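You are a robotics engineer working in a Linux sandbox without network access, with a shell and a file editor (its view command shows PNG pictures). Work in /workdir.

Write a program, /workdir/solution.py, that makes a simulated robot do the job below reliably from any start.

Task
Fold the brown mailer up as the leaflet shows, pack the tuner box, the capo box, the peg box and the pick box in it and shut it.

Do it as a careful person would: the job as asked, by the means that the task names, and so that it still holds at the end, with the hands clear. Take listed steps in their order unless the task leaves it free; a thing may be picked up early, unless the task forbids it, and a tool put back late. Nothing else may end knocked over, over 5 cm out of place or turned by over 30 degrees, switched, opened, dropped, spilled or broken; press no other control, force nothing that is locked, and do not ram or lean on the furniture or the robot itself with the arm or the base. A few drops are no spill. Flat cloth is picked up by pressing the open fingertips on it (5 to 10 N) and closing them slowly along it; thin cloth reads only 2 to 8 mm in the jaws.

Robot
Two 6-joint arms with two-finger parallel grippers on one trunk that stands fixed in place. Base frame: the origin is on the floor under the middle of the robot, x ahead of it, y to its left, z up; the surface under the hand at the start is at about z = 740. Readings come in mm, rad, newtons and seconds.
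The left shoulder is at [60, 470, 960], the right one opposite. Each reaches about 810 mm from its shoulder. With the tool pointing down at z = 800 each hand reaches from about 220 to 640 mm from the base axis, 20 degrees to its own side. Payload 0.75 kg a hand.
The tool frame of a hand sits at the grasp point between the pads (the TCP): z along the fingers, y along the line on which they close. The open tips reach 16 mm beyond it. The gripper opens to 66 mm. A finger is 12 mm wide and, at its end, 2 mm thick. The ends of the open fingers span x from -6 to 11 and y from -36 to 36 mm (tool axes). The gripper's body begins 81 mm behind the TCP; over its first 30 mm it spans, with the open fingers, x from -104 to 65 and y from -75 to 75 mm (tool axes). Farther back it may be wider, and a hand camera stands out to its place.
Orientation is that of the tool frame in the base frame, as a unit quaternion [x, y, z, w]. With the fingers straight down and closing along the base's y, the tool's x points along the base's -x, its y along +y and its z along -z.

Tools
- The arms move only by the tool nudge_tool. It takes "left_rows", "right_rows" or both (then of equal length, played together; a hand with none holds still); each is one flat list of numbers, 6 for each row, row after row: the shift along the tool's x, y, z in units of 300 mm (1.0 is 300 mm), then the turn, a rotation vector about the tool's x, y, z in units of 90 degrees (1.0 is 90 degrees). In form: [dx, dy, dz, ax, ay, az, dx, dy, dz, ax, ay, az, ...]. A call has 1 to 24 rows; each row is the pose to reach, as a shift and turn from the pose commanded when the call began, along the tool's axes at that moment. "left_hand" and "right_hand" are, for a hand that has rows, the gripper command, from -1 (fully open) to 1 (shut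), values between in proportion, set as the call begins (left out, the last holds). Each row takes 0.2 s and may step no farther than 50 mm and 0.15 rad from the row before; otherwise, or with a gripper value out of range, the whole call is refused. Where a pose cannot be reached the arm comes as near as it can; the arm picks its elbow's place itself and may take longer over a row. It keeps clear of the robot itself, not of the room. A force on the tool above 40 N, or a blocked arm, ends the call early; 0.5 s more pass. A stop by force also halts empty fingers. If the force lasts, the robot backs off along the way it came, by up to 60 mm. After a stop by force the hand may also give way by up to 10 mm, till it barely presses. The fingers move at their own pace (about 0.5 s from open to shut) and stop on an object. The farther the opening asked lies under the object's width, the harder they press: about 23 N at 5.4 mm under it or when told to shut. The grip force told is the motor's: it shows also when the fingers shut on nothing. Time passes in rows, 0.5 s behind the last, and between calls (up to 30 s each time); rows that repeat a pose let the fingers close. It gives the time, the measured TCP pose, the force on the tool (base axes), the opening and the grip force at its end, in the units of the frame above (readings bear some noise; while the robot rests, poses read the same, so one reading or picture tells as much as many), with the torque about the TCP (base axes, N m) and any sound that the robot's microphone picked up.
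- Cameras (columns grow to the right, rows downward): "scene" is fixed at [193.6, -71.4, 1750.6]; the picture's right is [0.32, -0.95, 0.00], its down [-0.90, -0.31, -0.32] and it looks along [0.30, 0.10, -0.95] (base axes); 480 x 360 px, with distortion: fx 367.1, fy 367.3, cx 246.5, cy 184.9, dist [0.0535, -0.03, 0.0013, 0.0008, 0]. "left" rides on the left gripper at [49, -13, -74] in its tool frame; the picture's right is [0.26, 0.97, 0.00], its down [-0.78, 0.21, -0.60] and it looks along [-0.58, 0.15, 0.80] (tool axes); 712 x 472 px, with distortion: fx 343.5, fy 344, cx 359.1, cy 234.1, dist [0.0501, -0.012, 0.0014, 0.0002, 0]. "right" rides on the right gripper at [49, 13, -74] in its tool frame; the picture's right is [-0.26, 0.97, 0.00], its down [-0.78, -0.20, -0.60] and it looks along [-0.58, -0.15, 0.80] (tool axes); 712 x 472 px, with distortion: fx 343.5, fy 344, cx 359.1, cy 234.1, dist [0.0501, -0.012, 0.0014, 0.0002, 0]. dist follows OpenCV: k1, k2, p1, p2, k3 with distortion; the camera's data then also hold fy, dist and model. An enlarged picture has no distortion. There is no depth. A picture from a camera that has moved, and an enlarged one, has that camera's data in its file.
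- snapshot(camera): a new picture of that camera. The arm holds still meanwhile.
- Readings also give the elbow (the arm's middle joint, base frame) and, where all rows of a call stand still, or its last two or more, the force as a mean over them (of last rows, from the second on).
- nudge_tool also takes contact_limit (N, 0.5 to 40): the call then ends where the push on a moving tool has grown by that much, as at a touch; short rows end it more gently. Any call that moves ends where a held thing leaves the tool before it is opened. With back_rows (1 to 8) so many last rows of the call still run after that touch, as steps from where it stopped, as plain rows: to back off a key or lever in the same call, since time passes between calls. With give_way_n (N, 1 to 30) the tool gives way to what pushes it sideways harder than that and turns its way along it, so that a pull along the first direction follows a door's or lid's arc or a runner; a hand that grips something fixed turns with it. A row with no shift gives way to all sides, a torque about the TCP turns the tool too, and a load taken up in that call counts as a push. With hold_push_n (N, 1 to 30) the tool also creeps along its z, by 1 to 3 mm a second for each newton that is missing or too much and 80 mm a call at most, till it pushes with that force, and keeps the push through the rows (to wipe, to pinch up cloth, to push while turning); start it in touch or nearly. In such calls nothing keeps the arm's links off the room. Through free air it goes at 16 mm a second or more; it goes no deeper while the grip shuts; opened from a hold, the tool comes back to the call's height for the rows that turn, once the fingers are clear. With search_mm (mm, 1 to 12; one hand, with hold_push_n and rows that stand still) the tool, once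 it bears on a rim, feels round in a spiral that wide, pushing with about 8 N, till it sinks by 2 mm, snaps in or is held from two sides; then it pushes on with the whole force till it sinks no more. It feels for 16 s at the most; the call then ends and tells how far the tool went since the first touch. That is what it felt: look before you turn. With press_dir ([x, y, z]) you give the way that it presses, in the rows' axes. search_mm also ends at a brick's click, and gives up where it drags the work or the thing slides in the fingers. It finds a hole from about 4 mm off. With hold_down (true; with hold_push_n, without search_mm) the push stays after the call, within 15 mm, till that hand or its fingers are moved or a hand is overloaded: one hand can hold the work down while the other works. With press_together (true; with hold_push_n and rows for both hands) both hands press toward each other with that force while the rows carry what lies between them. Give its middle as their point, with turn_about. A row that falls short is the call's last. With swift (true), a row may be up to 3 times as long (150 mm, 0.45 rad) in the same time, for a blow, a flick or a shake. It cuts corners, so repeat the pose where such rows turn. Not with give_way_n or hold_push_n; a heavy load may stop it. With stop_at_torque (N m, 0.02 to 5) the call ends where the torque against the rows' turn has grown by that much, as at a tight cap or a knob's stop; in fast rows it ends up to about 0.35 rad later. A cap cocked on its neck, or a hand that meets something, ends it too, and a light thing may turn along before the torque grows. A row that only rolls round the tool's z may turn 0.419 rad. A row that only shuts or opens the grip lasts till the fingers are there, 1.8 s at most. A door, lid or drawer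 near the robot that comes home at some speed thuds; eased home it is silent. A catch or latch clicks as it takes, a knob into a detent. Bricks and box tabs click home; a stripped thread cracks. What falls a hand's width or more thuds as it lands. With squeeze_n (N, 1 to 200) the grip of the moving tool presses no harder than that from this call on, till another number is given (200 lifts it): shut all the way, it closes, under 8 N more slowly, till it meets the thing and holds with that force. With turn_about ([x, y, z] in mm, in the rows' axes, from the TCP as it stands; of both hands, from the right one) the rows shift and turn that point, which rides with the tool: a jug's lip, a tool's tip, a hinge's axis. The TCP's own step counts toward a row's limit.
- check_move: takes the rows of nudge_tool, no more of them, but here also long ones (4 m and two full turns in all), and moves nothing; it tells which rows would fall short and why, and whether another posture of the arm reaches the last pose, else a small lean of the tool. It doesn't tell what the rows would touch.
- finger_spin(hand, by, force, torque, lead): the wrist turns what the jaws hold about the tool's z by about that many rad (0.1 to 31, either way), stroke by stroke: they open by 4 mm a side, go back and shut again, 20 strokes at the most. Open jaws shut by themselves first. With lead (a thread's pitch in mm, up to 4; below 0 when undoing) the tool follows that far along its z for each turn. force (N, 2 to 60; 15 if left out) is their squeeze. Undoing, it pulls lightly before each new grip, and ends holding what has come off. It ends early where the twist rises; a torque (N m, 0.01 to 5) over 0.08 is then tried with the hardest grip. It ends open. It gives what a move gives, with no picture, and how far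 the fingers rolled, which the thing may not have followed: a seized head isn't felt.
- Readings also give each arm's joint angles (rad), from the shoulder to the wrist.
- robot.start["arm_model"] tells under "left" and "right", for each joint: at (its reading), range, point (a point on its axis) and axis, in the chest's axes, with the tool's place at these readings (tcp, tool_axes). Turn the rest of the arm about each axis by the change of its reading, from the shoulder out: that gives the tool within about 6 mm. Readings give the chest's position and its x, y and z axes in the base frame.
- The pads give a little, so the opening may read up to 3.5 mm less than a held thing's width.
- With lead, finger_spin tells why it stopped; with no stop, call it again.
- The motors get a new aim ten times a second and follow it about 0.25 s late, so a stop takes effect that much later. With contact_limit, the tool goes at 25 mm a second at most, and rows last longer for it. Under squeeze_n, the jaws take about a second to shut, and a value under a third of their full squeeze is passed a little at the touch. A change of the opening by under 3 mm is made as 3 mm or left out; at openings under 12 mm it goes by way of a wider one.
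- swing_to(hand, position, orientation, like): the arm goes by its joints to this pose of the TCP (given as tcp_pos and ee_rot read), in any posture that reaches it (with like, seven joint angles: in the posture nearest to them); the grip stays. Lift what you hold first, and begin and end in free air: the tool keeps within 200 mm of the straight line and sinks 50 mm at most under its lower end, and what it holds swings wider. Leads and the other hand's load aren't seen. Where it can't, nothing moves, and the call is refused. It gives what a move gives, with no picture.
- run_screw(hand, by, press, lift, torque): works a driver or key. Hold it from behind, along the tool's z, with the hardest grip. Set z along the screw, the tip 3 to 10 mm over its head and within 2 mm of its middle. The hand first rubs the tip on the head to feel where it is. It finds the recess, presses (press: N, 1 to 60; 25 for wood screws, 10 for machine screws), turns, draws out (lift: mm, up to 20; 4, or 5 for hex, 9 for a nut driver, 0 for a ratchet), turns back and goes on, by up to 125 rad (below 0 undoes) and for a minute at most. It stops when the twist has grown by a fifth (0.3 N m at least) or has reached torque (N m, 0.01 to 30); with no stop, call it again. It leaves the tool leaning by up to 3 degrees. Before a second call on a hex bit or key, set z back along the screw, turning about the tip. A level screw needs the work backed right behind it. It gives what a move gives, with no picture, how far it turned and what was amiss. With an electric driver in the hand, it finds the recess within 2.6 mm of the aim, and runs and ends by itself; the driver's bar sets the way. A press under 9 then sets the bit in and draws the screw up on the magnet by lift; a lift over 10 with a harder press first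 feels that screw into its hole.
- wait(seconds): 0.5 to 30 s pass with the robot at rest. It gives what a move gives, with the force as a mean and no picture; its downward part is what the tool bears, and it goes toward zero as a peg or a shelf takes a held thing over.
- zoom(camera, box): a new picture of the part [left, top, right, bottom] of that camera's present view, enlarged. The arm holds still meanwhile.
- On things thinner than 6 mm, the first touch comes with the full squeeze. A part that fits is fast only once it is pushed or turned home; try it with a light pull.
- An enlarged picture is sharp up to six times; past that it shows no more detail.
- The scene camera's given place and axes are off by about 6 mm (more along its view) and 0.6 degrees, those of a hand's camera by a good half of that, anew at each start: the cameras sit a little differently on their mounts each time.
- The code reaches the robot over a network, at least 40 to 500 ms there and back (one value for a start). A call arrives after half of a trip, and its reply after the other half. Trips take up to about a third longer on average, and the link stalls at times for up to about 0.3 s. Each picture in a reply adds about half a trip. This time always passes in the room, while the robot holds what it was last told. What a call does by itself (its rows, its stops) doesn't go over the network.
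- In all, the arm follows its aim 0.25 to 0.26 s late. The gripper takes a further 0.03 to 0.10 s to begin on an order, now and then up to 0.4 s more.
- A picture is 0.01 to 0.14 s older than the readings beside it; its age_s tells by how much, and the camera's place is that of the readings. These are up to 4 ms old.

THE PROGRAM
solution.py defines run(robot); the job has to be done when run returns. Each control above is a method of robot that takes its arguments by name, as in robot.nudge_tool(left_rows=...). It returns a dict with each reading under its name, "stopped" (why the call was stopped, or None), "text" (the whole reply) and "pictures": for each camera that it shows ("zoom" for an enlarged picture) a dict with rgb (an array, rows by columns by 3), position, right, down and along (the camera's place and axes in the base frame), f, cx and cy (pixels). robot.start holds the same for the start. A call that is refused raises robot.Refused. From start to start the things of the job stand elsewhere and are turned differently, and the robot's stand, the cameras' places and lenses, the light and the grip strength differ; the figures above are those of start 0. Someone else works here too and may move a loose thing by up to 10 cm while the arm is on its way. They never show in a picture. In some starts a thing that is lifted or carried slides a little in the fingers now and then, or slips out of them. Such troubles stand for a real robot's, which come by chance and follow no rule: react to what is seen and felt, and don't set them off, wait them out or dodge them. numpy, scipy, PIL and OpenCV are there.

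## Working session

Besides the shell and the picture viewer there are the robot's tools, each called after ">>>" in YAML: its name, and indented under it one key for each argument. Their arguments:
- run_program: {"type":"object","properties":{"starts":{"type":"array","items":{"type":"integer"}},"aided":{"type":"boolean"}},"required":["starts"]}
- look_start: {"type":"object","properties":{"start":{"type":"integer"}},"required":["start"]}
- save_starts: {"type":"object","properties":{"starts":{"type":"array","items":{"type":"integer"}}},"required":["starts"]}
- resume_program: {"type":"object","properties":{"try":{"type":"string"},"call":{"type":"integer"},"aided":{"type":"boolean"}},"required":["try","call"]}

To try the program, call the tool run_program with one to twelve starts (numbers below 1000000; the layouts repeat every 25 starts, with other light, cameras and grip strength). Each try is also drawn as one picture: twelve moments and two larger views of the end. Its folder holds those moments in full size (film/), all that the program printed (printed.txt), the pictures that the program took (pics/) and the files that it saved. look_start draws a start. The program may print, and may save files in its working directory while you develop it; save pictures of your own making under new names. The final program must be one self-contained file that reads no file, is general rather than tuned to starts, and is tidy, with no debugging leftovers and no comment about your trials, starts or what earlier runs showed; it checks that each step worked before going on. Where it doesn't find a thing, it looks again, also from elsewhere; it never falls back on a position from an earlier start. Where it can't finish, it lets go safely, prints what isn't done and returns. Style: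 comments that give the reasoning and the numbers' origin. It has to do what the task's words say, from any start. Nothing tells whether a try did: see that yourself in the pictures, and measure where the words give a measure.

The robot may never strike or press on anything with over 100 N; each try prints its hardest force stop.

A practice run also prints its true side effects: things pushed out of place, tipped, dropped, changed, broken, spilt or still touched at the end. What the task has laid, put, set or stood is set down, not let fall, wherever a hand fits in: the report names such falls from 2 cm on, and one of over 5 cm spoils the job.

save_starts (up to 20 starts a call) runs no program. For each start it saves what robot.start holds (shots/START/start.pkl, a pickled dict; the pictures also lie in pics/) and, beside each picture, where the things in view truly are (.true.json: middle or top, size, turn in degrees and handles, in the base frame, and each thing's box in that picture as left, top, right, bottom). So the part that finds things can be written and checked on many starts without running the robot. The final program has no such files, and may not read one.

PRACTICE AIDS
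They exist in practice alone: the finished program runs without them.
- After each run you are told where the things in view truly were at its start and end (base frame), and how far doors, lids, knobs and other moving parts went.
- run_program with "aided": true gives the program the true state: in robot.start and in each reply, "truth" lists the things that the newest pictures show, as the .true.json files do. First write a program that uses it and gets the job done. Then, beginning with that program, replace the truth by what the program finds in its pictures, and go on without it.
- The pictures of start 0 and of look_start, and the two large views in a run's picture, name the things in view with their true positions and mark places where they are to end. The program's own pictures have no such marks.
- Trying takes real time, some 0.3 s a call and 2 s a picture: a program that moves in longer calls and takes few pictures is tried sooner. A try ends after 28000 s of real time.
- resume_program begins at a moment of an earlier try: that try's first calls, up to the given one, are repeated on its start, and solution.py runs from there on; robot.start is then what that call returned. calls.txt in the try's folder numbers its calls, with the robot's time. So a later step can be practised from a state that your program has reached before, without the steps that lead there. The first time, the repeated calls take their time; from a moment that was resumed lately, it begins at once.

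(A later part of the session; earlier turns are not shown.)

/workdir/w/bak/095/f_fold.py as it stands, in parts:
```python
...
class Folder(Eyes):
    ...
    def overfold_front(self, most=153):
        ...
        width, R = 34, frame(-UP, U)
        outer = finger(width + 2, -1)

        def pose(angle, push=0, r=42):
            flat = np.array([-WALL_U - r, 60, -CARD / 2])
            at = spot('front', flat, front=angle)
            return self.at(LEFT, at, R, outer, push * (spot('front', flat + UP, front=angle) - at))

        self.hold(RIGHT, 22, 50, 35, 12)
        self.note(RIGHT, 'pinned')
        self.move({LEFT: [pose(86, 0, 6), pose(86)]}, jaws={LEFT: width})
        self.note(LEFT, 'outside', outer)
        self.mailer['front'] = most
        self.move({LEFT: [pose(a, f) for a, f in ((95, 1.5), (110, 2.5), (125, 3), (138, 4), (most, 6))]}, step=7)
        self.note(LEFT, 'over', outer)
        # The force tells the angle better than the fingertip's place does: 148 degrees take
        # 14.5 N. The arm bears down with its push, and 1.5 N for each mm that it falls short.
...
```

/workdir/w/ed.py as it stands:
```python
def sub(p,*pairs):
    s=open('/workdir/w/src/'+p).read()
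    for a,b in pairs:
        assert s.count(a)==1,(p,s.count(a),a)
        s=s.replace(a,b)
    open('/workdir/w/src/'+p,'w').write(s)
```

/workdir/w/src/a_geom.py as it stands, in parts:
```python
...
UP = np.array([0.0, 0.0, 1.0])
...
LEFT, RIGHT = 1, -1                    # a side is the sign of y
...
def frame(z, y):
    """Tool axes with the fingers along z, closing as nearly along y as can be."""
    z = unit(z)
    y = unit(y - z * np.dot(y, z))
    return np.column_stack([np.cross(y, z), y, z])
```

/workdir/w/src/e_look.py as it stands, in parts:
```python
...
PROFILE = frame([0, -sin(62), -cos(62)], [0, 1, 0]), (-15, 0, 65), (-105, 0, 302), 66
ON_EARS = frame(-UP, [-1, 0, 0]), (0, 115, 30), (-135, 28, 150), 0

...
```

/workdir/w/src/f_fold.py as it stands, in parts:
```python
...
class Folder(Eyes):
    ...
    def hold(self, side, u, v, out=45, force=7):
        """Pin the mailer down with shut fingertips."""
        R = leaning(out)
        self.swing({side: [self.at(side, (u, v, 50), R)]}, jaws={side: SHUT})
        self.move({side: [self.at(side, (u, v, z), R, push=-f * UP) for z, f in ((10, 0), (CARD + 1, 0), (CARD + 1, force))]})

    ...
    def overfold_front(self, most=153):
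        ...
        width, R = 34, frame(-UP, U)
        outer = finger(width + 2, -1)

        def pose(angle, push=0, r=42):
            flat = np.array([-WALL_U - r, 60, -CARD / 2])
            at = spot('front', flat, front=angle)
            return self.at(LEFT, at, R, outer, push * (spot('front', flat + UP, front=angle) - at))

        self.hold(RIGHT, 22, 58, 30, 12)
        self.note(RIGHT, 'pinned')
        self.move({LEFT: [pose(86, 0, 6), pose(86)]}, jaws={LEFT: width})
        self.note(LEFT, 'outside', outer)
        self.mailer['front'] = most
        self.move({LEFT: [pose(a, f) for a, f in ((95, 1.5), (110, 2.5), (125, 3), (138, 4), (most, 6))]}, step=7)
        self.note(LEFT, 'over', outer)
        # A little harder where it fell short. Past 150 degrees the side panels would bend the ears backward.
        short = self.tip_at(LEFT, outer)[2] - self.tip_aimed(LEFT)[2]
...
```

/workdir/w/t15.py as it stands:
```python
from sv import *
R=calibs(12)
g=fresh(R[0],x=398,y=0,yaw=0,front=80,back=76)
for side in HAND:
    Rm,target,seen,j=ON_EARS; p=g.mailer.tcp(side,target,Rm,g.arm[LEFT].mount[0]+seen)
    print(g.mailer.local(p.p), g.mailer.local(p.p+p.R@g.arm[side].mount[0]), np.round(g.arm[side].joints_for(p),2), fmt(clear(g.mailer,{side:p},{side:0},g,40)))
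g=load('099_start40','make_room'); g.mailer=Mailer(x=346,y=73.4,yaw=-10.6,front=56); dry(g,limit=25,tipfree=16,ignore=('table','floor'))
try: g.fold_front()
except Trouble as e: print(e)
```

```bash
cd /workdir/w; cat src/j_job.py; cat dv.py; cat go.sh au.sh lg.sh
```

```text
from i_lid import *
# --------------------------------------------------------------------------
# The job. Every step begins from the state last seen and does what is left
# of its work, so after a mishap it can simply be run `again`.
# --------------------------------------------------------------------------
# Places at which all joints stay within their ranges and the wrists clear the deck.
FOR_SIDE = {LEFT: dict(x=398.0, y=0.0, yaw=0.5), RIGHT: dict(x=396.0, y=18.0, yaw=-1.5)}
FOR_LID = dict(x=456.0, y=-18.0, yaw=-4.5)


class Job(Closer):

    def is_at(self, goal, x=5, y=10, yaw=3):
        return all(abs(self.mailer[k] - goal[k]) < most for k, most in zip(POSE, (x, y, yaw)))

    def bring_to(self, goal, *tolerance, **spread):
        """Slide the mailer, at least one side panel still flat, to where the hands can do the next folds."""
        for _ in range(5):
            if self.is_at(goal, *tolerance):
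                return
            # The dragging fingertips trail their aim by about 3 mm and 1.5 degrees.
            self.slide({k: goal[k] + np.clip(goal[k] - self.mailer[k], -lag, lag) for k, lag in zip(POSE, (3, 3, 1.5))})
            self.park()
            self.track(x=10, y=10, yaw=5, **spread)
        raise Trouble('the mailer could not be slid into reach')

    def get_ready(self, again):
        self.park()
        self.calibrate()

    def make_room(self, again):
        self.clear_table()

    def make_end_walls(self, again):
        if again:
            self.track(*(dict(tipped=0, front=front, back=back) for front in (0, 22, 45, 65, 85) for back in (0, 20, 50, 85)),
                       view=(LEFT, *PROFILE), front=8, back=8)
        else:
            self.mailer = self.look_for_blank()[0]
        if self.mailer['back'] < 70:
            self.bring_to(FOR_FRONT)
            self.fold_front()
            self.fold_back()
            self.park()
            # From above, an upright front wall is edge on and its angle can't be fitted.
            self.mailer['front'] = 85
            self.track(dict(back=45), dict(front=45), view=(LEFT, *PROFILE), x=15, y=15, yaw=8, back=8)
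        if min(self.mailer['front'], self.mailer['back']) < 70:
            raise Trouble('the front and back wall do not stand')

    def make_ears(self, again):
        if again:
            self.track(back=8)
        for side in (RIGHT, LEFT):
            ears = [wall + 'ear' + TAG[side] for wall in ('front', 'back')]
            if min(self.mailer[ear] for ear in ears) < 45:
                self.bring_to(FOR_SIDE[LEFT], 8, 8, 3, back=4)
                self.pin(-side)
                self.fold_ears(side)
                self.park(side)
                self.unpin(-side)
                self.park(-side)
                missed = (80, -8), (-18, 84), (-18, -8)
                self.track(*(dict(zip(ears, angles)) for angles in missed), view=(side, *ON_EARS), back=8)
                if min(self.mailer[ear] for ear in ears) < 45:
                    raise Trouble('an ear on the %s is not folded in' % HAND[side])

    def make_side(self, side, again):
        tag = TAG[side]
        stages = [side_folds(*folds, tag) for folds in ((0, 0), (0, 12), (35, 15), (45, 60), (55, 110))]
        if again:
            self.track(*stages, **{'outer' + tag: 8})
        if min(self.mailer['outerL'], self.mailer['outerR']) < 22:
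            self.bring_to(FOR_SIDE[side], 14, 18, 4)
        self.pin(-side)
        if self.mailer['outer' + tag] < 22:
            self.crease_inner_wall(side)
            if side == LEFT:                    # the first side; once made, it keeps the end walls upright
                self.stand_walls(side)
            self.raise_side(side)
        if self.mailer['top' + tag] + self.mailer['inner' + tag] < 45:
            self.sweep_side(side)
        else:
            self.sweep_again(side)
        self.roll_side(side)
        self.park(side)
        self.mailer.update({'back': 89, 'front': 89, 'frontear' + tag: 90, 'backear' + tag: 90})
        self.track(*stages, x=12, y=12, yaw=5)
        if self.mailer['outer' + tag] < 85:
            raise Trouble('the %s side wall came open' % HAND[side])

    def make_left(self, again):
        self.make_side(LEFT, again)

    def make_right(self, again):
        self.make_side(RIGHT, again)

    def fill(self, again):
        if again:
            self.track()
        self.pack()

    def place_for_lid(self, x=6):
        for _ in range(4):
            if self.is_at(FOR_LID, x, 8, 3):
                return
            self.shift_tray(FOR_LID)
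            self.park()
            self.track()
        raise Trouble('the mailer could not be slid into reach')

    def make_flap(self, again):
        self.track(dict(flap=0), dict(flap=48))
        self.place_for_lid()
        if self.mailer['flap'] < 30:
            self.crease_flap()
            self.park(LEFT)
            self.track(dict(flap=0), lid=3)
        if self.mailer['flap'] < 30:
            raise Trouble('the flap is not creased')

    def look_at_lid(self):
        """Tell apart what may have become of the lid: wings flat or sprung out; wings in and the flap not; all in."""
        states = [(0, 0, 48), *((50, lid, flap) for lid in (5, 17, 29) for flap in (45, 73)),
                  (88, 46, 45), (88, 46, 70), (88, 62, 45), (88, 77, 42), (88, 79, 97), (88, 90, 89)]
        self.track(*(dict(wingL=wing, wingR=wing, lid=lid, flap=flap) for wing, lid, flap in states), view=(LEFT, *PROFILE), x=8, lid=6)
        self.mailer['lid'] = min(self.mailer['lid'], 90)      # once it is flush, the fit has no hold on it

    def shut(self, again):
        def do(action):
            action()
            self.park()
            self.look_at_lid()

        if again:
            self.look_at_lid()
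        if self.mailer['wingL'] < 80:
            self.place_for_lid()
            do(self.tuck_wings)
        if self.mailer['wingL'] < 80:
            raise Trouble('the wings did not stay in')
        if self.mailer['flap'] < 80 and self.mailer['lid'] > 54:
            do(self.lift_lid)
        if self.mailer['flap'] < 80:
            self.place_for_lid(x=12)
            do(self.tuck_flap)
        if self.mailer['flap'] > 80 and self.mailer['lid'] < 86:
            do(self.press_lid)
        if self.mailer['flap'] < 80 or self.mailer['lid'] < 84:
            raise Trouble('the lid is not shut')

    def clear_hands(self):
        """Stop pushing, let go of what is held, draw back along the fingers, and park."""
        for side, arm in self.arm.items():
            now = Pose(*arm.pose())
            holds = arm.squeeze > 4 and arm.width > 1
            self.move({side: [now] * 3}, jaws={side: min(arm.width + 14, OPEN)} if holds else None)
            for back, up in ((75, 40), (50, 50), (30, 60), (30, 20), (0, 60), (0, 0)):
                way = [now, withdrawn(now, back), moved(withdrawn(now, back), up * UP)]
                wrist = withdrawn(way[1], 200).p
                if (wrist[0] > DECK_X + 8 or wrist[2] > DECK_Z + 55) and arm.can_follow(arm.wanted, way):
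                    self.move({side: way}, step=12)
                    break
        for side in HAND:
            self.park(side)

    def attempt(self, step, tries=4):
        """Run a step till it works. Returns whether it did; the hands are left clear if not."""
        # A fit to a useless picture fails in its arithmetic, and is worth another look like any mishap.
        mishaps = Trouble, self.robot.Refused, ValueError
        for count in range(tries):
            try:
                step(count > 0)
                return True
            except mishaps as mishap:
                print('Trouble:', mishap)
            for _ in range(3):
                try:
                    self.clear_hands()
                    break
                except mishaps as mishap:
                    print('Trouble while clearing the hands:', mishap)
        return False

    def steps(self):
        """The steps in the leaflet's order."""
        return ((self.get_ready, 'finding the flat mailer'), (self.make_room, 'making room round it'),
                (self.make_end_walls, 'the front and back wall'), (self.make_ears, 'the four ears'),
                (self.make_left, 'the left side wall'), (self.make_right, 'the right side wall'),
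                (self.fill, 'packing the four boxes'), (self.make_flap, 'creasing the tuck flap'),
                (self.shut, 'shutting the lid'))


def run(robot):
    job = Job(robot)
    steps = job.steps()
    for number, (step, _) in enumerate(steps):
        if not job.attempt(step):
            print('Not done:', ', '.join(what for _, what in steps[number:]))
            return
    print('The mailer is folded, packed and shut.')
"""development harness"""
import sys,os,pickle,time
sys.path.insert(0,'/workdir/w/src')
import glob,importlib
_last=sorted(os.path.basename(f)[:-3] for f in glob.glob('/workdir/w/src/?_*.py'))[-1]
globals().update({k:v for k,v in vars(importlib.import_module(_last)).items() if not k.startswith('__')})
np.set_printoptions(precision=1,suppress=True,linewidth=200)
STEPS=['get_ready','make_room','make_end_walls','make_ears','make_left','make_right','fill','make_flap','shut']
del run
SH={'front wall':'front','back wall':'back','lid':'lid','tuck flap':'flap','lid flap':'flap'}
for s,t in (('left','L'),('right','R')):
    SH.update({s+' outer wall':'outer'+t,s+' wall top':'top'+t,s+' inner wall':'inner'+t,s+' front ear':'frontear'+t,s+' back ear':'backear'+t,s+' lid wing':'wing'+t})
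def angles(T): return {SH.get(t['name'][13:],t['name'][13:]):t['now'] for t in T or [] if 'now' in t}
def true_pose(T):
    m=[t for t in T or [] if t['name']=='brown mailer']
    if not m: return None
    m=m[0]; yaw=(m['yaw']+180)%180-90
    return dict(x=m['centre'][0],y=m['centre'][1],yaw=yaw,z=m['centre'][2],tilt=m['tilt'])
ONLY=[]
def short(k): return k.replace('backear','bE').replace('frontear','fE').replace('inner','in').replace('outer','out')
def tell(T):
    p=true_pose(T)
    return ' '.join(f'{short(k)}={v:.0f}' for k,v in sorted(angles(T).items()) if abs(v)>0.9 and (not set(ONLY)-{'cmd'} or k in ONLY))+(f" @{p['x']:.0f},{p['y']:.0f},{p['yaw']:.0f}"+(f" z{p['z']:.0f} tilt{p['tilt']}" if p['tilt'] or p['z']>742 else '') if p else '')
class Spy:
    """wraps the robot: counts calls, keeps the last truth"""
    def __init__(s,r,n=0): s.r=r; s.start=r.start; s.Refused=r.Refused; s.n=n; s.truth=r.start.get('truth'); s.t=r.start.get('t',0); s.known={}; s.log=[]
    def __getattr__(s,k):
        if k.startswith('__'): raise AttributeError(k)
        f=getattr(s.r,k)
        def call(**kw):
            r=f(**kw); s.n+=1; s.t=r.get('t',s.t)
            if r.get('truth'): s.truth=r['truth']; s.known.update(angles(s.truth))
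            if r.get('stopped'): print('  !! call',s.n,'STOP',r['stopped'])
            odd=[l for l in r["text"].split("\n") if not l.startswith(("stops so far","stopped in",'t:','left_','right_','chest','scene','zoom','left:','right:','left joints','right joints'))]
            if odd and k not in('snapshot','zoom'): print('  !! call',s.n,' | '.join(odd)[:200])
            return r
        return call
def show(g,side,m,tag='',tip=(2.5,0,16.)):
    a=g.arm[side]; p,R=a.pose(); P,S,_=a.aim(); tip=np.array(tip)*[1,side,1]; A=m.axes()
    print(f"{g.robot.n:3d} {tag} {a.name[0]} tip",m.local(p+R@tip),'lag',A.T@(P+S@tip-p-R@tip),'F',np.round(A.T@a.force),'w',a.width,'sq',getattr(a,'squeeze',0),tell(g.robot.truth))
def full(g,tag=''): g.overview(); print(f'{g.robot.n:3d} {tag} TRUE',tell(g.robot.truth))
def mark(g,name,**extra):
    """remember the program state so that a later try can resume here"""
    r=g.robot; g.robot=None
    pickle.dump((g,r.n,r.known,extra),open(f'mark_{name}.pkl','wb')); g.robot=r; print(f'== mark {name} call {r.n}')
def resumed(robot,run,name):
    g,n,known,extra=pickle.load(open(f'/workdir/runs/{run}/mark_{name}.pkl','rb')); g.robot=Spy(robot,n); g.robot.known=known
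    for a in g.arm.values(): a.__dict__.setdefault('push',NO_PUSH)
    return g,extra
def drawn(sight,m,scale=1,wire=False):
    im=cv2.resize(sight.camera['rgb'],None,fx=scale,fy=scale,interpolation=cv2.INTER_CUBIC)[:,:,::-1].copy()
    b=Border(m,sight.camera); px,f,v=b.match(sight,3); good=f&(np.linalg.norm(px-b.pixels,axis=1)<1.5)
    for p,g_,v_ in zip(b.pixels,good,v):
        if abs(p).max()<5000: cv2.circle(im,tuple(int(x) for x in ((p+.5)*scale-.5)*8),8,(0,255,0) if g_ else (0,0,255) if v_ else (255,128,0),-1,cv2.LINE_AA,3)
    return im
def sheet(ims,cols,name='/workdir/w/a.png'):
    H=max(i.shape[0] for i in ims);W=max(i.shape[1] for i in ims); o=[]
    for i in ims: z=np.zeros((H,W,3),np.uint8); z[:i.shape[0],:i.shape[1]]=i; o.append(z)
    while len(o)%cols: o.append(np.zeros((H,W,3),np.uint8))
    cv2.imwrite(name,np.vstack([np.hstack(o[r:r+cols]) for r in range(0,len(o),cols)]))
def arr(c): return dict(c,**{k:np.array(c[k],float) for k in('position','right','down','along')})
def st(m): return ' '.join(f'{k}={v:.1f}' if k in POSE else f'{k}={v:.0f}' for k,v in m.items() if k in POSE or abs(v)>1)
def seen(g,tag='',**spread):
    s=g.track(**spread); print(f'{g.robot.n:3d} {tag} SEEN',st(g.mailer),'agree %d %.2f'%agreement([s],g.mailer),'| TRUE',tell(g.robot.truth)); return s
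def keep(g,name,s=None,m=None):
    s=s or g.mailer_view(); pickle.dump((s.camera,m or g.mailer,g.robot.truth),open(f'pic_{name}.pkl','wb')); return s
def verbose(): Folder.note=lambda g,side,tag='',tip=TIP: show(g,side,g.mailer,tag,tip)
verbose()

SHOTS=[]
def tipshot(g,side,tip=TIP,half=60,cam=None,tag=''):
    a=g.arm[side]; p,R=a.pose(); c=g.arm[cam or side]
    camera=c.camera(g.robot.r.start['pictures'].get(c.name) or g.hand_view(c.side).camera)
    x,y=project(camera,p+R@(tip*[1,side,1]))
    im=g.robot.zoom(camera=c.name,box=[int(x-half),int(y-half*.66),int(x+half),int(y+half*.66)])['pictures']['zoom']['rgb']
    im=cv2.resize((255*(im/255.)**.7).astype(np.uint8)[:,:,::-1],(480,318),interpolation=cv2.INTER_AREA)
    cv2.putText(im,f'{g.robot.n} {tag}',(3,14),0,0.5,(0,0,255),1); SHOTS.append(im); sheet(SHOTS,3)

def watch(g,side,eye,target,roll=0):
    """put a hand's camera at eye (mailer axes), looking at target"""
    a=g.arm[side]; E=g.mailer.point(eye); T=g.mailer.point(target); al=unit(T-E); r=unit(np.cross(al,UP)); view=np.column_stack([r,np.cross(al,r),al])@rot_z(roll)
    R=view@a.mount[1].T; return Pose(E-R@a.mount[0],R)
def peek(g,side,at,half=60,tag=''):
    c=g.arm[side]; S=g.robot.r.start['pictures']
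    if c.name not in S: S[c.name]=g.hand_view(side).camera
    x,y=project(c.camera(S[c.name]),g.mailer.point(at))
    im=g.robot.zoom(camera=c.name,box=[int(x-half),int(y-half*.66),int(x+half),int(y+half*.66)])['pictures']['zoom']['rgb']
    im=cv2.resize((255*(im/255.)**.7).astype(np.uint8)[:,:,::-1],(480,318),interpolation=cv2.INTER_AREA)
    cv2.putText(im,f'{g.robot.n} {tag}',(3,14),0,0.5,(0,0,255),1); SHOTS.append(im); sheet(SHOTS,3)
TOP=[c for c in list(globals().values()) if isinstance(c,type) and issubclass(c,Folder)][-1]
_resumed=resumed
def resumed(robot,run,name):
    g,e=_resumed(robot,run,name); g.__class__=TOP; g.__dict__.setdefault('heard',[]); g.__dict__.setdefault('parking',dict(PARKED)); return g,e

LOG=[]
def logging():
    send=Arms.send; take=Arms.take
    def t(self,reply): self._reply=reply; return take(self,reply)
    def f(self,paths,**o):
        r=send(self,paths,**o); R=self.__dict__.pop('_reply')
        if not r[1]:
            for s in paths:
                a=self.arm[s]; LOG.append((s,a.command,a.q,a.wanted,a.push,a.force,1000*np.array(R[a.name+'_ft_torque'])))
            pickle.dump(LOG,open('log.pkl','wb'))
        return r
    Arms.send=f; Arms.take=t
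_mark=mark
def mark(g,name,**e): g.__dict__.pop('_reply',None); _mark(g,name,**e)
def rejoin(robot,run,name,n,**state):
    """program state of a mark, arms as they now are"""
    g,_=resumed(robot,run,name); g.robot.n=n; g.mailer.update(state)
    for a in g.arm.values(): a.read(robot.start); a.wanted=a.q; a.push=NO_PUSH; a.command=a.q+lead(a.side,a.q)
    for a in g.arm.values(): g.synchronise(a)
    return g
def boxes(g):
    g.overview(); p=true_pose(g.robot.truth); m=Mailer(p) if p else g.mailer
    print('   boxes',' | '.join(f"{t['name'][:3]} {np.array(t['centre'])} uvz{m.local(np.array(t['centre']))} yaw{(t['yaw']+180)%180-90:.0f} tilt{t['tilt']}" for t in g.robot.truth or [] if t['name'].endswith(' box')),tell(g.robot.truth))

_track=Eyes.track; _mv=Eyes.mailer_view; _sv=Eyes.side_view; LAST=[None]
def _m(g,*a): LAST[:]=[_mv(g,*(a or [g.mailer]))]; return LAST[0]
def _s(g,*a): LAST.append(_sv(g,*a)); return LAST[-1]
Eyes.mailer_view=_m; Eyes.side_view=_s
def _t(g,*o,**k):
    n=g.robot.n; before=g.mailer; _track(g,*o,**k)
    print(f'{g.robot.n:3d} TRACK/{g.robot.n-n}',st(g.mailer),'agree',' '.join('%.2f/%d'%(agreement([s],g.mailer)[1],mismatch(s,g.mailer)) for s in LAST),'| TRUE',tell(g.robot.truth))
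    pickle.dump(([s.camera for s in LAST],before,g.mailer,g.robot.truth,dict(g.robot.known),o,k),open(f'pic_{g.robot.n:03d}.pkl','wb'))
Folder.track=_t
def refind(g):
    m=g.mailer; s=g.overview(); t=time.time(); f=find_mailer(s,m.but(x=m['x']+70,y=m['y']-60,yaw=m['yaw']+25),range(-48,49,4))
    print('   refind off by',np.array([f[k]-m[k] for k in POSE]),'%.1fs'%(time.time()-t))
TEST=dict(refind=False)
def drive(robot,run=None,after=None,until=None,**state):
    """run the job's steps, from the mark left by step `after` of an earlier try"""
    import traceback
    g=resumed(robot,run,after)[0] if run else TOP(Spy(robot)); log=[]
    if state: g.mailer.update(state)
    after={'pack':'fill','clear_table':'make_room','place_for_sides':'make_end_walls'}.get(after,after)
    def wrapped(name):
        def step(again):
            try: getattr(g,name)(again)
            except (Trouble,g.robot.Refused) as e:
                log.append(f'[{name}@{g.robot.n}: {str(e)[:50]}]'); print('XX',g.robot.n,[f'{f.name}:{f.lineno}' for f in traceback.extract_tb(e.__traceback__)[1:]]); raise
        return step
    try:
        for name in STEPS[STEPS.index(after)+1 if after else 0:]:
            t=g.robot.t
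            if not g.attempt(wrapped(name)): log.append('GAVE UP '+name); break
            if TEST['refind']: refind(g)
            mark(g,name); log.append(f'{name}@{g.robot.n}')
            print('##',name,'%.0fs'%(g.robot.t-t),tell(g.robot.truth))
            if name==until: break
    except Exception as e:
        traceback.print_exc(file=sys.stdout); log.append(f'CRASH {name}: {e}')
    print('\n'*3+' '*1500); print(' '.join(log)); print(' '.join(f'{short(k)}={v:.0f}' for k,v in sorted(g.robot.known.items())))
    return g

def which(robot,pattern):
    """the run and mark whose arms and camera match the resumed moment"""
    best=[]
    for f in glob.glob(f'/workdir/runs/{pattern}/mark_*.pkl'):
        g=pickle.load(open(f,'rb'))[0]
        d=sum(np.abs(np.delete(np.array(robot.start[a.name+'_joint angles']),2)-a.q).sum() for a in g.arm.values())
        best.append((d+abs(g.__dict__.get('t_mark',robot.start['t'])-robot.start['t'])*1e-3,f))
    return sorted(best)
def auto(robot,pattern,after,until=None,**state):
    c=[f for d,f in which(robot,pattern) if f.endswith(f'mark_{after}.pkl')]
    run=c[0].split('/')[-2]; print('resuming',run,after); return drive(robot,run,after,until,**state)

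def retry(robot,step,*cases):
    """cases: (run, mark, call, state); the one whose call has the resumed time is taken, and the step is run again"""
    import traceback
    def when(run,n): return float(open(f'/workdir/runs/{run}/calls.txt').read().split('\n')[n-1].split()[1])
    run,name,n,state=min(cases,key=lambda c:abs(when(c[0],c[2])-robot.start['t'])); print('retry',run,n)
    g=rejoin(robot,run,name,n,**state); g.__dict__.setdefault('boxes',{})
    def f(again):
        try: getattr(g,step)(True)
        except (Trouble,g.robot.Refused) as e:
            print('XX',g.robot.n,[f'{f.name}:{f.lineno}' for f in traceback.extract_tb(e.__traceback__)[1:]]); raise
    ok=g.attempt(f); mark(g,step); print('\n'*3+' '*1500); print(ok,' '.join(f'{short(k)}={v:.0f}' for k,v in sorted(g.robot.known.items())))
    return g
#!/bin/bash
# go.sh [args of drive]
cat > /workdir/solution.py <<EOF
import sys
sys.path.insert(0,'/workdir/w')
from col import *
def run(robot):
    drive(robot${1:+,$1})
EOF
#!/bin/bash
cat > /workdir/solution.py <<EOF
import sys
sys.path.insert(0,'/workdir/w')
from col import *
def run(robot):
    auto(robot,$1)
EOF
#!/bin/bash
# lg.sh run [grep pattern] [width]
grep -v '^\.\.\.' /workdir/runs/$1/printed.txt | sed -E 's/wing[LR]=-?[0-2] //g; s/  +/ /g; s/\[ /[/g; s/\. / /g; s/\.\]/]/g; s/ sq [0-9.]+//' | grep -E "${2:-.}" | grep -v '^ *$' | cut -c1-${3:-165}
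```

```bash
cd /workdir/w; python - <<'E'
from ed import sub
sub('e_look.py',("frame(-UP, [-1, 0, 0]), (0, 115, 30)","frame(-UP, [1, 0, 0]), (0, 115, 30)"))
sub('f_fold.py',("self.hold(RIGHT, 22, 58, 30, 12)","self.hold(RIGHT, 22, 50, 35, 12)"))
E
python t15.py; cat src/b_arm.py
```

```text
[-14.  201.1 106.3] [-28. 250. 180.] [ 0.7  0.4  1.8 -0.   1.  -0.8] 
[ -14.  -201.1  106.3] [ -26.8 -250.   180.5] [ 0.7  0.4  1.8  0.1  1.  -0.9] 
fold_front:184 n=16    
fold_front:185 n=13 Lf-/front:4@12 Lf-/frontearL:8@12   
hold:77 n=15 Ldummy/Rcam:20@14 Ldummy/Rf+:24@14   
hold:78 n=9 Rcam/frontearR:16@6 Rcam/front:16@6 Rf-/back:20@6 Ldummy/Rcam:20@0 Rf-/outerR:20@6 Rf-/backearR:22@6   
overfold_front:201 n=6 Lf-/front:-1@2 Lf-/frontearL:8@0 Rcam/frontearR:16@0 Rcam/front:16@0 Ldummy/Rbar:17@2 Rf-/back:20@0   
overfold_front:204 n=9 Ldummy/Rbar:-0@8 Rf-/front:5@0 Rf-/frontearR:5@0 Rf+/front:8@0 Rf-/back:20@0 Rf-/outerR:20@0   
overfold_front:208 n=1 Ldummy/Rbar:-0@0 Rf-/front:5@0 Rf-/frontearR:5@0 Rf+/front:8@0 Rf-/back:20@0 Rf-/outerR:20@0   
overfold_front:212 n=7 Ldummy/Rbar:4@0 Lf-/front:6@2 Rcam/frontearR:11@0 Lf-/frontearL:12@0 Rcam/front:13@0 Rf-/back:20@0   
overfold_front:214 n=6 Rcam/frontearR:11@0 Rcam/front:13@0 Lf+/front:15@2 Lf+/frontearL:15@2 Lf-/frontearL:18@5 Lf-/front:18@5   
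overfold_front:215 n=3 Lf+/front:-1@0 Lf-/front:1@0 Lf+/frontearL:5@0 Lf-/frontearL:5@0 Rcam/frontearR:11@0 Rcam/front:13@0   
the fingers missed the front wall
from a_geom import *
# --------------------------------------------------------------------------
# Kinematics. Link lengths and ranges are those of robot.start["arm_model"];
# its third joint never moves and is left out.
# --------------------------------------------------------------------------
LOW = np.array([-3.054, -1.815, 0.035, -3.054, -1.832, -3.054])
HIGH = np.array([3.054, 1.222, 3.107, 3.054, 2.199, 3.054])
WRIST_DOWN = np.array([0, 0, 0, 0, 1.5, 0])      # picks the unflipped wrist
DOWN = frame(-UP, [0, 1, 0])

# A joint stops short of its aim by its friction (rad), and sags by its load
# (rad per mm of lever); both are the lag of its reading behind its command.
# Together they cost about 8 mm at the fingertips, so every command leads by them.
FRICTION = np.array([2.7, 11.5, 6.5, 2.5, 2.5, 2.5]) * 1e-3
SAG = np.array([0, 38, 24, 25, 25, 0]) * 1e-6
# Stiffness of the joints (N mm per rad), from the force read against their lag.
STIFFNESS = np.array([65, 200, 190, 15, 45, 10]) * 1e3
NO_PUSH = np.zeros(3)


def shoulder(side):
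    return np.array([60.0, 470.0 * side, 960.0])


def chain(side, q):
    """Points on the joint axes, the axes, and the pose of the TCP."""
    s, top = -side, shoulder(side)
    waist = rot_z(s * q[0])
    upper = waist @ rot_y(q[1])
    fore = upper @ rot_y(q[2])
    rolled = fore @ rot_z(s * q[3])
    tool = rolled @ rot_y(q[4]) @ rot_z(s * q[5])
    elbow = top + upper @ [60, 0, 300]
    wrist = elbow + 300 * fore[:, 2]
    points = np.array([top, top, elbow, elbow, wrist, wrist])
    axes = np.array([s * UP, waist[:, 1], waist[:, 1], s * fore[:, 2], rolled[:, 1], s * tool[:, 2]])
    return points, axes, wrist + 200 * tool[:, 2], tool


def forward(side, q):
    return chain(side, q)[2:]


def postures(side, p, R):
    """Both wrist postures that give the pose, with the elbow up."""
    s, w = -side, p - 200 * R[:, 2] - shoulder(side)
    upper, bend = np.hypot(60, 300), np.arctan2(60, 300)
    c = (w @ w - upper ** 2 - 300 ** 2) / (600 * upper)
    if abs(c) > 1:
        return []
    e = np.arccos(c)
    q0 = np.arctan2(w[1], w[0])
    q1 = np.arctan2(np.hypot(w[0], w[1]), w[2]) - np.arctan2(300 * np.sin(e), upper + 300 * c) - bend
    M = (rot_z(q0) @ rot_y(q1 + e + bend)).T @ R
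    q3, q4, q5 = np.arctan2(M[1, 2], M[0, 2]), np.arccos(np.clip(M[2, 2], -1, 1)), np.arctan2(M[2, 1], -M[2, 0])
    return [np.array([s * q0, q1, e + bend, s * q3, q4, s * q5]),
            np.array([s * q0, q1, e + bend, wrap(s * q3 + np.pi), -q4, wrap(s * q5 + np.pi)])]


def lead(side, q, push=NO_PUSH):
    """How far the command has to lead the joints to bear the arm's weight and push (N) with the fingertips."""
    points, axes, tcp, tool = chain(side, q)
    load = np.array([tcp, points[4], tcp, tcp, tcp, tcp])
    return (SAG * np.cross(axes, load - points)[:, 2]
            + np.cross(axes, tcp + 16 * tool[:, 2] - points) @ push / STIFFNESS)


def joint_line(start, end, count=60):
    """Joints turning evenly, but the two rolls wait while the wrist is stretched: there a pose doesn't tell them apart."""
    line = np.linspace(start, end, count)
    progress = np.r_[0, np.cumsum(np.clip(np.abs(line[1:, 4]) - 0.2, 1e-3, 0.3))]
    line[:, [3, 5]] = start[[3, 5]] + np.outer(progress / progress[-1], (end - start)[[3, 5]])
    return line


def paced(lines):
    """Rows along these joint lines. A row may step 50 mm and 0.15 rad; a third of that is left for the friction term."""
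    rows = 0
    for side, line in lines.items():
        poses = [forward(side, q) for q in line]
        rows = np.maximum(rows, [max(np.linalg.norm(a[0] - b[0]) / 32, np.linalg.norm(rotvec(a[1].T @ b[1])) / 0.11, jump / 0.2)
                                 for a, b, jump in zip(poses, poses[1:], np.abs(np.diff(line, axis=0)).max(1))])
    rows = np.r_[0, np.cumsum(rows + 1e-6)]
    at = np.linspace(0, rows[-1], 2 + int(rows[-1]))[1:]
    return {side: [(q, NO_PUSH) for q in interp1d(rows, line, axis=0)(at)] for side, line in lines.items()}


# What calibration finds for an arm, and how large each part may be: joint zeros
# (rad), the shoulder's place (mm) and lean (rad), the camera's place and turn.
ERROR_SPREAD = np.array([0.02, 0.01, 0.015, 0.05, 0.04, 0.05, 3, 3, 3, 0.007, 0.007,
                         3, 3, 3, 0.005, 0.005, 0.005])


# A TCP's place and axes, and the force (N) that the fingertips are to exert there.
Pose = namedtuple('Pose', 'p R push', defaults=[NO_PUSH])
# Out of the scene camera's view of the work; ASIDE is farther out.
PARKED = {side: Pose(np.array([290.0, 390.0 * side, 1010.0]), DOWN) for side in HAND}
ASIDE = {side: Pose(np.array([140.0, 700.0 * side, 1000.0]), rot_z(1.0 * side) @ DOWN) for side in HAND}


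def between(a, b, t):
    a, b = Pose(*a), Pose(*b)
    return Pose(a.p + t * (b.p - a.p), a.R @ rot(t * rotvec(a.R.T @ b.R)), a.push + t * (b.push - a.push))


def steps_between(a, b, step, turn):
    """Rows needed at `step` mm, `turn` rad and 6 N a row."""
    a, b = Pose(*a), Pose(*b)
    return 1 + int(max(np.linalg.norm(b.p - a.p) / step, np.linalg.norm(rotvec(a.R.T @ b.R)) / turn,
                       np.linalg.norm(b.push - a.push) / 6))


def moved(pose, by, push=NO_PUSH):
    return Pose(pose[0] + by, pose[1], push)


def withdrawn(pose, by):
    """The pose drawn back along the fingers."""
    return moved(pose, -by * pose[1][:, 2])


class Arm:
    """One arm: its readings, its last command and its calibration."""

    def __init__(self, side, start):
        self.side, self.name = side, HAND[side]
        self.errors = np.zeros(len(ERROR_SPREAD))
        self.read(start)
        self.wanted = self.q.copy()             # what the joints should read
        self.push = NO_PUSH
        self.command = self.q + lead(side, self.q)
        self.in_step = False                    # is `command` known exactly?
        picture = start['pictures'][self.name]
        p, R = forward(side, self.q)
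        view = np.column_stack([picture['right'], picture['down'], picture['along']])
        self.mount = R.T @ (picture['position'] - p), Rotation.from_matrix(R.T @ view).as_matrix()

    def read(self, reply):
        """Take the readings; the TCP reading refines the rounded joint angles."""
        q = np.delete(np.array(reply[self.name + '_joint angles']), 2)
        p = np.array(reply[self.name + '_tcp_pos'])
        R = Rotation.from_quat(reply[self.name + '_ee_rot']).as_matrix()
        points, axes, tcp, tool = chain(self.side, q)
        J = np.vstack([np.cross(axes, tcp - points).T, 100 * axes.T, 30 * np.eye(6)])
        miss = np.r_[p - tcp, 100 * rotvec(R @ tool.T), np.zeros(6)]
        self.q = q + np.linalg.lstsq(J, miss, rcond=None)[0]
        self.width, self.squeeze = reply[self.name + '_width'], reply[self.name + '_grip_force']
        self.force = np.array(reply[self.name + '_wrist_force'])

    def pose(self, q=None, errors=None):
        """Where the TCP truly is at these joint readings (by default the present ones)."""
        errors = self.errors if errors is None else errors
        p, R = forward(self.side, (self.q if q is None else q) + errors[:6])
        lean, top = rot([*errors[9:11], 0]), shoulder(self.side)
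        return lean @ (p - top) + top + errors[6:9], lean @ R

    def aim(self):
        """Where the TCP was last sent."""
        return Pose(*self.pose(self.wanted), self.push)

    def postures(self, pose):
        """All joint readings within range that put the TCP at a true pose."""
        lean, top = rot([*self.errors[9:11], 0]).T, shoulder(self.side)
        found = postures(self.side, lean @ (pose[0] - top - self.errors[6:9]) + top, lean @ pose[1])
        found = [q - self.errors[:6] for q in found]
        return [q for q in found if (q > LOW + 0.03).all() and (q < HIGH - 0.03).all()]

    def joints_for(self, pose, near=WRIST_DOWN):
        """The posture nearest to `near`, or None if the pose is out of reach."""
        return min(self.postures(pose), key=lambda q: np.abs(q - near).sum(), default=None)

    def follow(self, q, pose):
        """The joints at a pose close to that of q."""
        found = self.joints_for(pose, q)
        if found is None or np.abs(found - q).max() > 1:
            raise Trouble('the %s hand cannot reach %s' % (self.name, np.round(pose[0])))
        return found

    def can_follow(self, q, way):
        """Can the arm go straight through these poses, when it is at the first with the joints q?"""
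        try:
            for a, b in zip(way, way[1:]):
                for t in np.linspace(0, 1, 1 + steps_between(a, b, 15, 0.07))[1:]:
                    q = self.follow(q, between(a, b, t))
        except Trouble:
            return False
        return True

    def posture_for(self, way):
        """The nearest posture at the first pose from which the arm can follow all the others, or None."""
        starts = sorted(self.postures(way[0]), key=lambda q: np.abs(q - self.wanted).sum() + abs(q[3]))
        return next((q for q in starts if self.can_follow(q, way)), None)

    def camera(self, picture, q=None, errors=None):
        """The picture with its camera put where it truly was."""
        errors = self.errors if errors is None else errors
        p, R = self.pose(q, errors)
        view = R @ rot(errors[14:]) @ self.mount[1]
        return dict(picture, position=p + R @ (self.mount[0] + errors[11:14]),
                    right=view[:, 0], down=view[:, 1], along=view[:, 2])


class Arms:
    """Moves both arms along true paths. A `ways` maps a side to its poses."""

    def __init__(self, robot):
        self.robot = robot
        self.arm = {side: Arm(side, robot.start) for side in HAND}
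        self.heard = []                         # words for the sounds since this was last emptied
        # A scene camera that stands far to one side looks through that arm's parking place.
        eye = robot.start['pictures']['scene']['position']
        self.parking = {side: ASIDE[side] if eye[1] * side > 400 else PARKED[side] for side in HAND}

    def take(self, reply):
        for arm in self.arm.values():
            arm.read(reply)
        self.heard += re.findall(r'\w+', ' '.join(re.findall(r'heard: (.*)', reply['text'])))
        return reply

    def synchronise(self, arm):
        """Rows count from the last command, which is never reported; swing_to sets it outright."""
        p, R = forward(arm.side, arm.command)
        try:
            self.take(self.robot.swing_to(hand=arm.name, position=p.tolist(), orientation=Rotation.from_matrix(R).as_quat().tolist(),
                                          like=np.insert(arm.command, 2, 0).tolist()))
            arm.in_step = True
        except self.robot.Refused:
            arm.in_step = False

    def send(self, paths, **options):
        """Run paths of (joints, push), one entry a row. Returns the rows done and why it stopped, or None."""
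        count = max(len(path) for path in paths.values())
        plans = {}
        for side, path in paths.items():
            path = [(self.arm[side].wanted, self.arm[side].push), *path, *[path[-1]] * (count + 2 - len(path))]
            aims = np.array([q + lead(side, q, push) for q, push in path])
            way = np.clip(np.diff(aims, axis=0) / 3e-4, -1, 1)
            way[-2] = way[-3]                   # push till the joints are there, then relax
            plans[side] = [(*step, aim + FRICTION * w) for step, aim, w in zip(path[1:], aims[1:], way)]
        for part in np.array_split(np.arange(count + 2), (count + 25) // 24):
            for side, plan in plans.items():
                arm = self.arm[side]
                p0, R0 = forward(side, arm.command)
                poses = [forward(side, plan[i][2]) for i in part]
                rows = [np.r_[R0.T @ (p - p0) / 300, rotvec(R0.T @ R) / (np.pi / 2)] for p, R in poses]
                options[arm.name + '_rows'] = np.concatenate(rows).tolist()
            reply = self.take(self.robot.nudge_tool(**options))
            stopped = reply['stopped'] or ('out of reach' in reply['text'] and 'a row fell short')
            if stopped:
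                for arm in self.arm.values():   # a stop drops the commands of both arms
                    arm.wanted, arm.push, arm.command = arm.q, NO_PUSH, arm.q + lead(arm.side, arm.q)
                for arm in self.arm.values():
                    self.synchronise(arm)
                row = re.search(r'row (\d+)', stopped)
                return part[0] + (int(row.group(1)) - 1 if row else 0), stopped
            for side, plan in plans.items():
                self.arm[side].wanted, self.arm[side].push, self.arm[side].command = plan[part[-1]]
        return count, None

    def play(self, paths, jaws=None, **options):
        """Like send, with jaw openings in mm. It goes on after a harmless stop on the path.

        The force read includes up to 20 N of joint friction, so a firm press that is meant can
        trip the limit; it is then taken up again a little softer. Any other stop is trouble."""
        for side, width in (jaws or {}).items():
            options[HAND[side] + '_hand'] = float(np.clip(1 - width / 33, -1, 1))
        holding = {side: [(arm.wanted, arm.push)] for side, arm in self.arm.items() if arm.push.any()}
        for _ in range(3):
            done, stopped = self.send(paths, **options)
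            if not stopped:
                return
            paths = {side: path[max(0, min(done - 1, len(path) - 1)):] for side, path in {**holding, **paths}.items()}
            off = max(np.linalg.norm(forward(side, path[0][0])[0] - forward(side, self.arm[side].q)[0]) for side, path in paths.items())
            if 'left the tool' in stopped and off < 25:
                continue                        # a panel that springs away from the jaws counts as lost, too
            pressing = [side for side, path in paths.items() if side in holding or path[0][1].any()]
            meant = any(HAND[side] + ' hand' in stopped for side in pressing)
            if 'force' not in stopped or not pressing or off > (65 if meant else 15):       # it may back off by 60 mm
                break
            for side, path in paths.items():
                way_back = [(q, NO_PUSH) for q in np.linspace(self.arm[side].q, path[0][0], 2 + int(off / 8))[1:-1]]
                paths[side] = way_back + [(path[0][0], 0.4 * path[0][1])] + [(q, 0.85 * push) for q, push in path]
        raise Trouble('the move was stopped: ' + stopped)

    def move(self, ways, step=10.0, turn=0.07, **options):
        """Go straight through the poses, `step` mm and `turn` rad a row at most."""
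        now = {side: self.arm[side].aim() for side in ways}
        paths = {side: [(self.arm[side].wanted, self.arm[side].push)] for side in ways}
        for k in range(max(len(way) for way in ways.values())):
            goal = {side: way[min(k, len(way) - 1)] for side, way in ways.items()}
            n = max(steps_between(now[side], goal[side], step, turn) for side in ways)
            for side, path in paths.items():
                for t in np.arange(1, n + 1) / n:
                    pose = between(now[side], goal[side], t)
                    path.append((self.arm[side].follow(path[-1][0], pose), pose.push))
            now = goal
        self.play({side: path[1:] for side, path in paths.items()}, **options)

    def free_line(self, arm, goal):
        """The joints' way to a posture when nothing is in the way."""
        return joint_line(arm.wanted, goal, 120)

    def first_in_reach(self, side, ways):
        """The first of several ways that the arm can follow, else the last."""
        for way in ways:
            if self.arm[side].posture_for(way) is not None:
                break
        return way

    def swing(self, ways, **options):
        """Go through free air to the first pose of each way, in a posture that allows the rest of it."""
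        goals = {side: self.arm[side].posture_for(way) for side, way in ways.items()}
        for side, q in goals.items():
            if q is None:
                raise Trouble('the %s hand cannot work at %s' % (HAND[side], np.round(ways[side][0][0])))
        # With the wrist stretched, the robot's own solver may lose a row; it is then tried anew from there.
        for tries_left in (3, 2, 1, 0):
            try:
                self.play(paced({side: self.free_line(self.arm[side], q) for side, q in goals.items()}), **options)
                break
            except Trouble as trouble:
                if not tries_left or 'fell short' not in str(trouble):
                    raise
        for side, q in goals.items():
            arm = self.arm[side]
            if not arm.in_step or np.abs(arm.q - q).max() > 0.5:
                self.synchronise(arm)

    def grip(self, jaws, **options):
        """Set the openings (mm) and give the fingers time to get there."""
        self.play({side: [(self.arm[side].wanted, self.arm[side].push)] * 3 for side in jaws}, jaws, **options)

    def park(self, *sides):
        """Take the hands up and out of the scene camera's view of the work."""
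        self.swing({side: [self.parking[side]] for side in sides or HAND})
```

```bash
cd /workdir/w; sed -n '200,204p;222,228p' /workdir/runs/096_start44/calls.txt | cut -c1-100; grep -a "mark make_ears" /workdir/runs/096_start4[14]/printed.txt
```

```text
200 527.8 s nudge_tool
201 530.8 s nudge_tool
202 534.6 s nudge_tool
203 538.2 s nudge_tool
204 538.3 s zoom
222 597.1 s nudge_tool
223 600.2 s nudge_tool
224 604.0 s nudge_tool
225 607.0 s nudge_tool
226 610.2 s nudge_tool
227 613.2 s nudge_tool
228 615.6 s nudge_tool
/workdir/runs/096_start41/printed.txt:== mark make_ears call 226
/workdir/runs/096_start44/printed.txt:== mark make_ears call 204
```

>>> resume_program:
  try: "096_start44"
  call: 204
  aided: true

```text
start 44: the program ran to its end; ended at 556 s after 8 calls; force stops 0; side effects: none; picture: runs/101_start44/film.png
truly, at the start (base frame, mm): brown mailer middle [316.0, 9.0, 741.0], turned -107.0 degrees; tuner box middle [514.0, 287.0, 750.0], turned -89.0 degrees; brown mailer inside top [320.0, 8.0, 743.0], turned -107.0 degrees; capo box middle [692.0, 242.0, 749.0], turned -107.0 degrees; peg box middle [521.0, -232.0, 750.0], turned -109.0 degrees; pick box middle [442.0, -276.0, 749.0], turned -98.0 degrees; brown mailer right back ear middle [362.0, -125.0, 741.0], turned to 0.0 degrees (shut 90.0, open 0.0); brown mailer right outer wall middle [281.0, -108.0, 741.0], turned to -0.0 degrees (shut 90.0, open 0.0); brown mailer right wall top middle [271.0, -139.0, 741.0], turned to 0.0 degrees (shut 90.0, open 0.0); brown mailer right inner wall middle [262.0, -169.0, 741.0], turned to 0.0 degrees (shut 90.0, open 0.0); brown mailer right lid wing middle [446.0, -138.0, 741.0], turned to 0.0 degrees (shut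 90.0, open 0.0); brown mailer right front ear middle [204.0, -77.0, 741.0], turned to -0.0 degrees (shut 90.0, open 0.0); brown mailer back wall middle [397.0, -16.0, 741.0], turned to -0.0 degrees (shut 90.0, open 0.0); brown mailer lid middle [475.0, -39.0, 741.0], turned to -0.0 degrees (shut 90.0, open 0.0); brown mailer front wall middle [236.0, 33.0, 741.0], turned to 0.0 degrees (shut 90.0, open 0.0); brown mailer left front ear middle [270.0, 142.0, 741.0], turned to -0.0 degrees (shut 90.0, open 0.0)
truly, at the end (base frame, mm): brown mailer middle [398.0, -1.0, 741.0], turned -92.0 degrees; tuner box middle [401.0, 402.0, 750.0], turned -91.0 degrees; brown mailer inside top [402.0, -1.0, 743.0], turned -92.0 degrees; capo box middle [503.0, 398.0, 749.0], turned -91.0 degrees; peg box middle [494.0, -414.0, 750.0], turned -90.0 degrees; pick box middle [393.0, -412.0, 749.0], turned -90.0 degrees; brown mailer left inner wall middle [404.0, 184.0, 742.0], turned to -0.0 degrees (shut 90.0, open 0.0); brown mailer right inner wall middle [392.0, -186.0, 742.0], turned to -0.1 degrees (shut 90.0, open 0.0); brown mailer left front ear middle [328.0, 110.0, 767.0], turned to -42.6 degrees (shut 90.0, open 0.0); brown mailer left wall top middle [403.0, 153.0, 742.0], turned to 0.4 degrees (shut 90.0, open 0.0); brown mailer right wall top middle [393.0, -154.0, 742.0], turned to 0.2 degrees (shut 90.0, open 0.0); brown mailer right front ear middle [321.0, -106.0, 767.0], turned to -42.5 degrees (shut 90.0, open 0.0); brown mailer left lid wing middle [484.0, 99.0, 850.0], turned to 0.1 degrees (shut 90.0, open 0.0); brown mailer right lid wing middle [478.0, -106.0, 850.0], turned to -0.7 degrees (shut 90.0, open 0.0); brown mailer left outer wall middle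 [402.0, 121.0, 742.0], turned to 0.1 degrees (shut 90.0, open 0.0); brown mailer right outer wall middle [394.0, -123.0, 742.0], turned to 0.0 degrees (shut 90.0, open 0.0)
truly, parts that move: brown mailer right back ear turns from 90 (shut) to 0 (open) degrees: 0 at the start, 0 to 86.2 on the way, 86.2 at the end; brown mailer right outer wall turns from 90 (shut) to 0 (open) degrees: -0 at the start, -0 to -0 on the way, 0 at the end; brown mailer right wall top turns from 90 (shut) to 0 (open) degrees: 0 at the start, 0 to 0.2 on the way, 0.2 at the end; brown mailer right inner wall turns from 90 (shut) to 0 (open) degrees: 0 at the start, -0.1 to 0 on the way, -0.1 at the end; brown mailer right lid wing turns from 90 (shut) to 0 (open) degrees: 0 at the start, -0.7 to 0 on the way, -0.7 at the end; brown mailer right front ear turns from 90 (shut) to 0 (open) degrees: -0 at the start, -42.5 to -0 on the way, -42.5 at the end; brown mailer back wall turns from 90 (shut) to 0 (open) degrees: -0 at the start, -0 to 75.5 on the way, 75.5 at the end; brown mailer lid turns from 90 (shut) to 0 (open) degrees: -0 at the start, -0 to 0.6 on the way, 0.6 at the end
208 TRACK/4 x=398.7 yaw=-1.2 y=5.6 front=80 back=76 frontearR=-18 backearR=84 frontearL=84 backearL=84 agree 0.83/12750 0.68/7696 | TRUE fEL=-43 fER=-42 @398,-1,-2
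212 TRACK/4 x=399.0 yaw=-1.2 y=5.8 front=80 back=76 frontearR=-18 backearR=84 frontearL=-18 backearL=84 agree 0.85/12382 0.78/13508 | TRUE fEL=-43 fER=-42 @398,-1,-2
```

>>> resume_program:
  try: "096_start41"
  call: 226
  aided: true

```text
start 41: the program ran to its end; ended at 629 s after 8 calls; force stops 0; side effects: none; picture: runs/102_start41/film.png
truly, at the start (base frame, mm): brown mailer middle [322.0, 95.0, 741.0], turned -101.0 degrees; tuner box middle [548.0, 300.0, 750.0], turned -76.0 degrees; brown mailer inside top [326.0, 94.0, 743.0], turned -101.0 degrees; capo box middle [479.0, 255.0, 749.0], turned -61.0 degrees; peg box middle [644.0, -200.0, 750.0], turned -66.0 degrees; pick box middle [425.0, -171.0, 749.0], turned -105.0 degrees; brown mailer left outer wall middle [346.0, 214.0, 741.0], turned to -0.0 degrees (shut 90.0, open 0.0); brown mailer left wall top middle [352.0, 246.0, 741.0], turned to 0.0 degrees (shut 90.0, open 0.0); brown mailer left back ear middle [425.0, 191.0, 741.0], turned to 0.0 degrees (shut 90.0, open 0.0); brown mailer left inner wall middle [358.0, 276.0, 741.0], turned to 0.0 degrees (shut 90.0, open 0.0); brown mailer left front ear middle [263.0, 223.0, 741.0], turned to -0.0 degrees (shut 90.0, open 0.0); brown mailer right inner wall middle [286.0, -87.0, 741.0], turned to 0.0 degrees (shut 90.0, open 0.0); brown mailer right wall top middle [292.0, -56.0, 741.0], turned to 0.0 degrees (shut 90.0, open 0.0); brown mailer right outer wall middle [299.0, -25.0, 741.0], turned to -0.0 degrees (shut 90.0, open 0.0); brown mailer back wall middle [405.0, 78.0, 741.0], turned to -0.0 degrees (shut 90.0, open 0.0); brown mailer right front ear middle [219.0, -1.0, 741.0], turned to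 -0.0 degrees (shut 90.0, open 0.0)
truly, at the end (base frame, mm): brown mailer middle [401.0, 0.0, 741.0], turned -93.0 degrees; tuner box middle [494.0, 405.0, 750.0], turned -90.0 degrees; brown mailer inside top [405.0, 0.0, 743.0], turned -93.0 degrees; capo box middle [394.0, 405.0, 749.0], turned -90.0 degrees; pick box middle [397.0, -409.0, 749.0], turned -90.0 degrees; brown mailer right inner wall middle [392.0, -185.0, 742.0], turned to -0.1 degrees (shut 90.0, open 0.0); brown mailer left inner wall middle [410.0, 185.0, 742.0], turned to -0.0 degrees (shut 90.0, open 0.0); brown mailer right wall top middle [393.0, -154.0, 742.0], turned to 0.2 degrees (shut 90.0, open 0.0); brown mailer right lid wing middle [474.0, -106.0, 851.0], turned to -0.3 degrees (shut 90.0, open 0.0); brown mailer left wall top middle [408.0, 154.0, 742.0], turned to 0.3 degrees (shut 90.0, open 0.0); brown mailer left lid wing middle [484.0, 99.0, 851.0], turned to 0.1 degrees (shut 90.0, open 0.0); brown mailer right front ear middle [360.0, -89.0, 773.0], turned to 87.7 degrees (shut 90.0, open 0.0); brown mailer left front ear middle [369.0, 91.0, 773.0], turned to 90.8 degrees (shut 90.0, open 0.0); brown mailer right outer wall middle [395.0, -122.0, 742.0], turned to 0.1 degrees (shut 90.0, open 0.0); brown mailer left outer wall middle [407.0, 122.0, 742.0], turned to 0.0 degrees (shut 90.0, open 0.0); brown mailer right back ear middle [434.0, -93.0, 773.0], turned to 86.7 degrees (shut 90.0, open 0.0)
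truly, parts that move: brown mailer left outer wall turns from 90 (shut) to 0 (open) degrees: -0 at the start, -0 to -0 on the way, 0 at the end; brown mailer left wall top turns from 90 (shut) to 0 (open) degrees: 0 at the start, 0 to 0.3 on the way, 0.3 at the end; brown mailer left back ear turns from 90 (shut) to 0 (open) degrees: 0 at the start, 0 to 3.2 on the way, 3.2 at the end; brown mailer left inner wall turns from 90 (shut) to 0 (open) degrees: 0 at the start, 0 to 0 on the way, -0 at the end; brown mailer left front ear turns from 90 (shut) to 0 (open) degrees: -0 at the start, -0 to 90.8 on the way, 90.8 at the end; brown mailer right inner wall turns from 90 (shut) to 0 (open) degrees: 0 at the start, -0.1 to 0 on the way, -0.1 at the end; brown mailer right wall top turns from 90 (shut) to 0 (open) degrees: 0 at the start, 0 to 0.2 on the way, 0.2 at the end; brown mailer right outer wall turns from 90 (shut) to 0 (open) degrees: -0 at the start, -0 to 0.1 on the way, 0.1 at the end
230 TRACK/4 x=403.1 yaw=-2.8 y=0.9 front=80 back=78 frontearR=84 backearR=84 frontearL=84 backearL=84 agree 0.78/8838 0.86/12483 | TRUE bEL=3 bER=87 fEL=91 fER=88 @401,0,-3
234 TRACK/4 x=403.4 yaw=-2.9 y=0.6 front=80 back=78 frontearR=84 backearR=84 frontearL=-18 backearL=-8 agree 0.78/8437 0.88/10931 | TRUE bEL=3 bER=87 fEL=91 fER=88 @401,0,-3
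```

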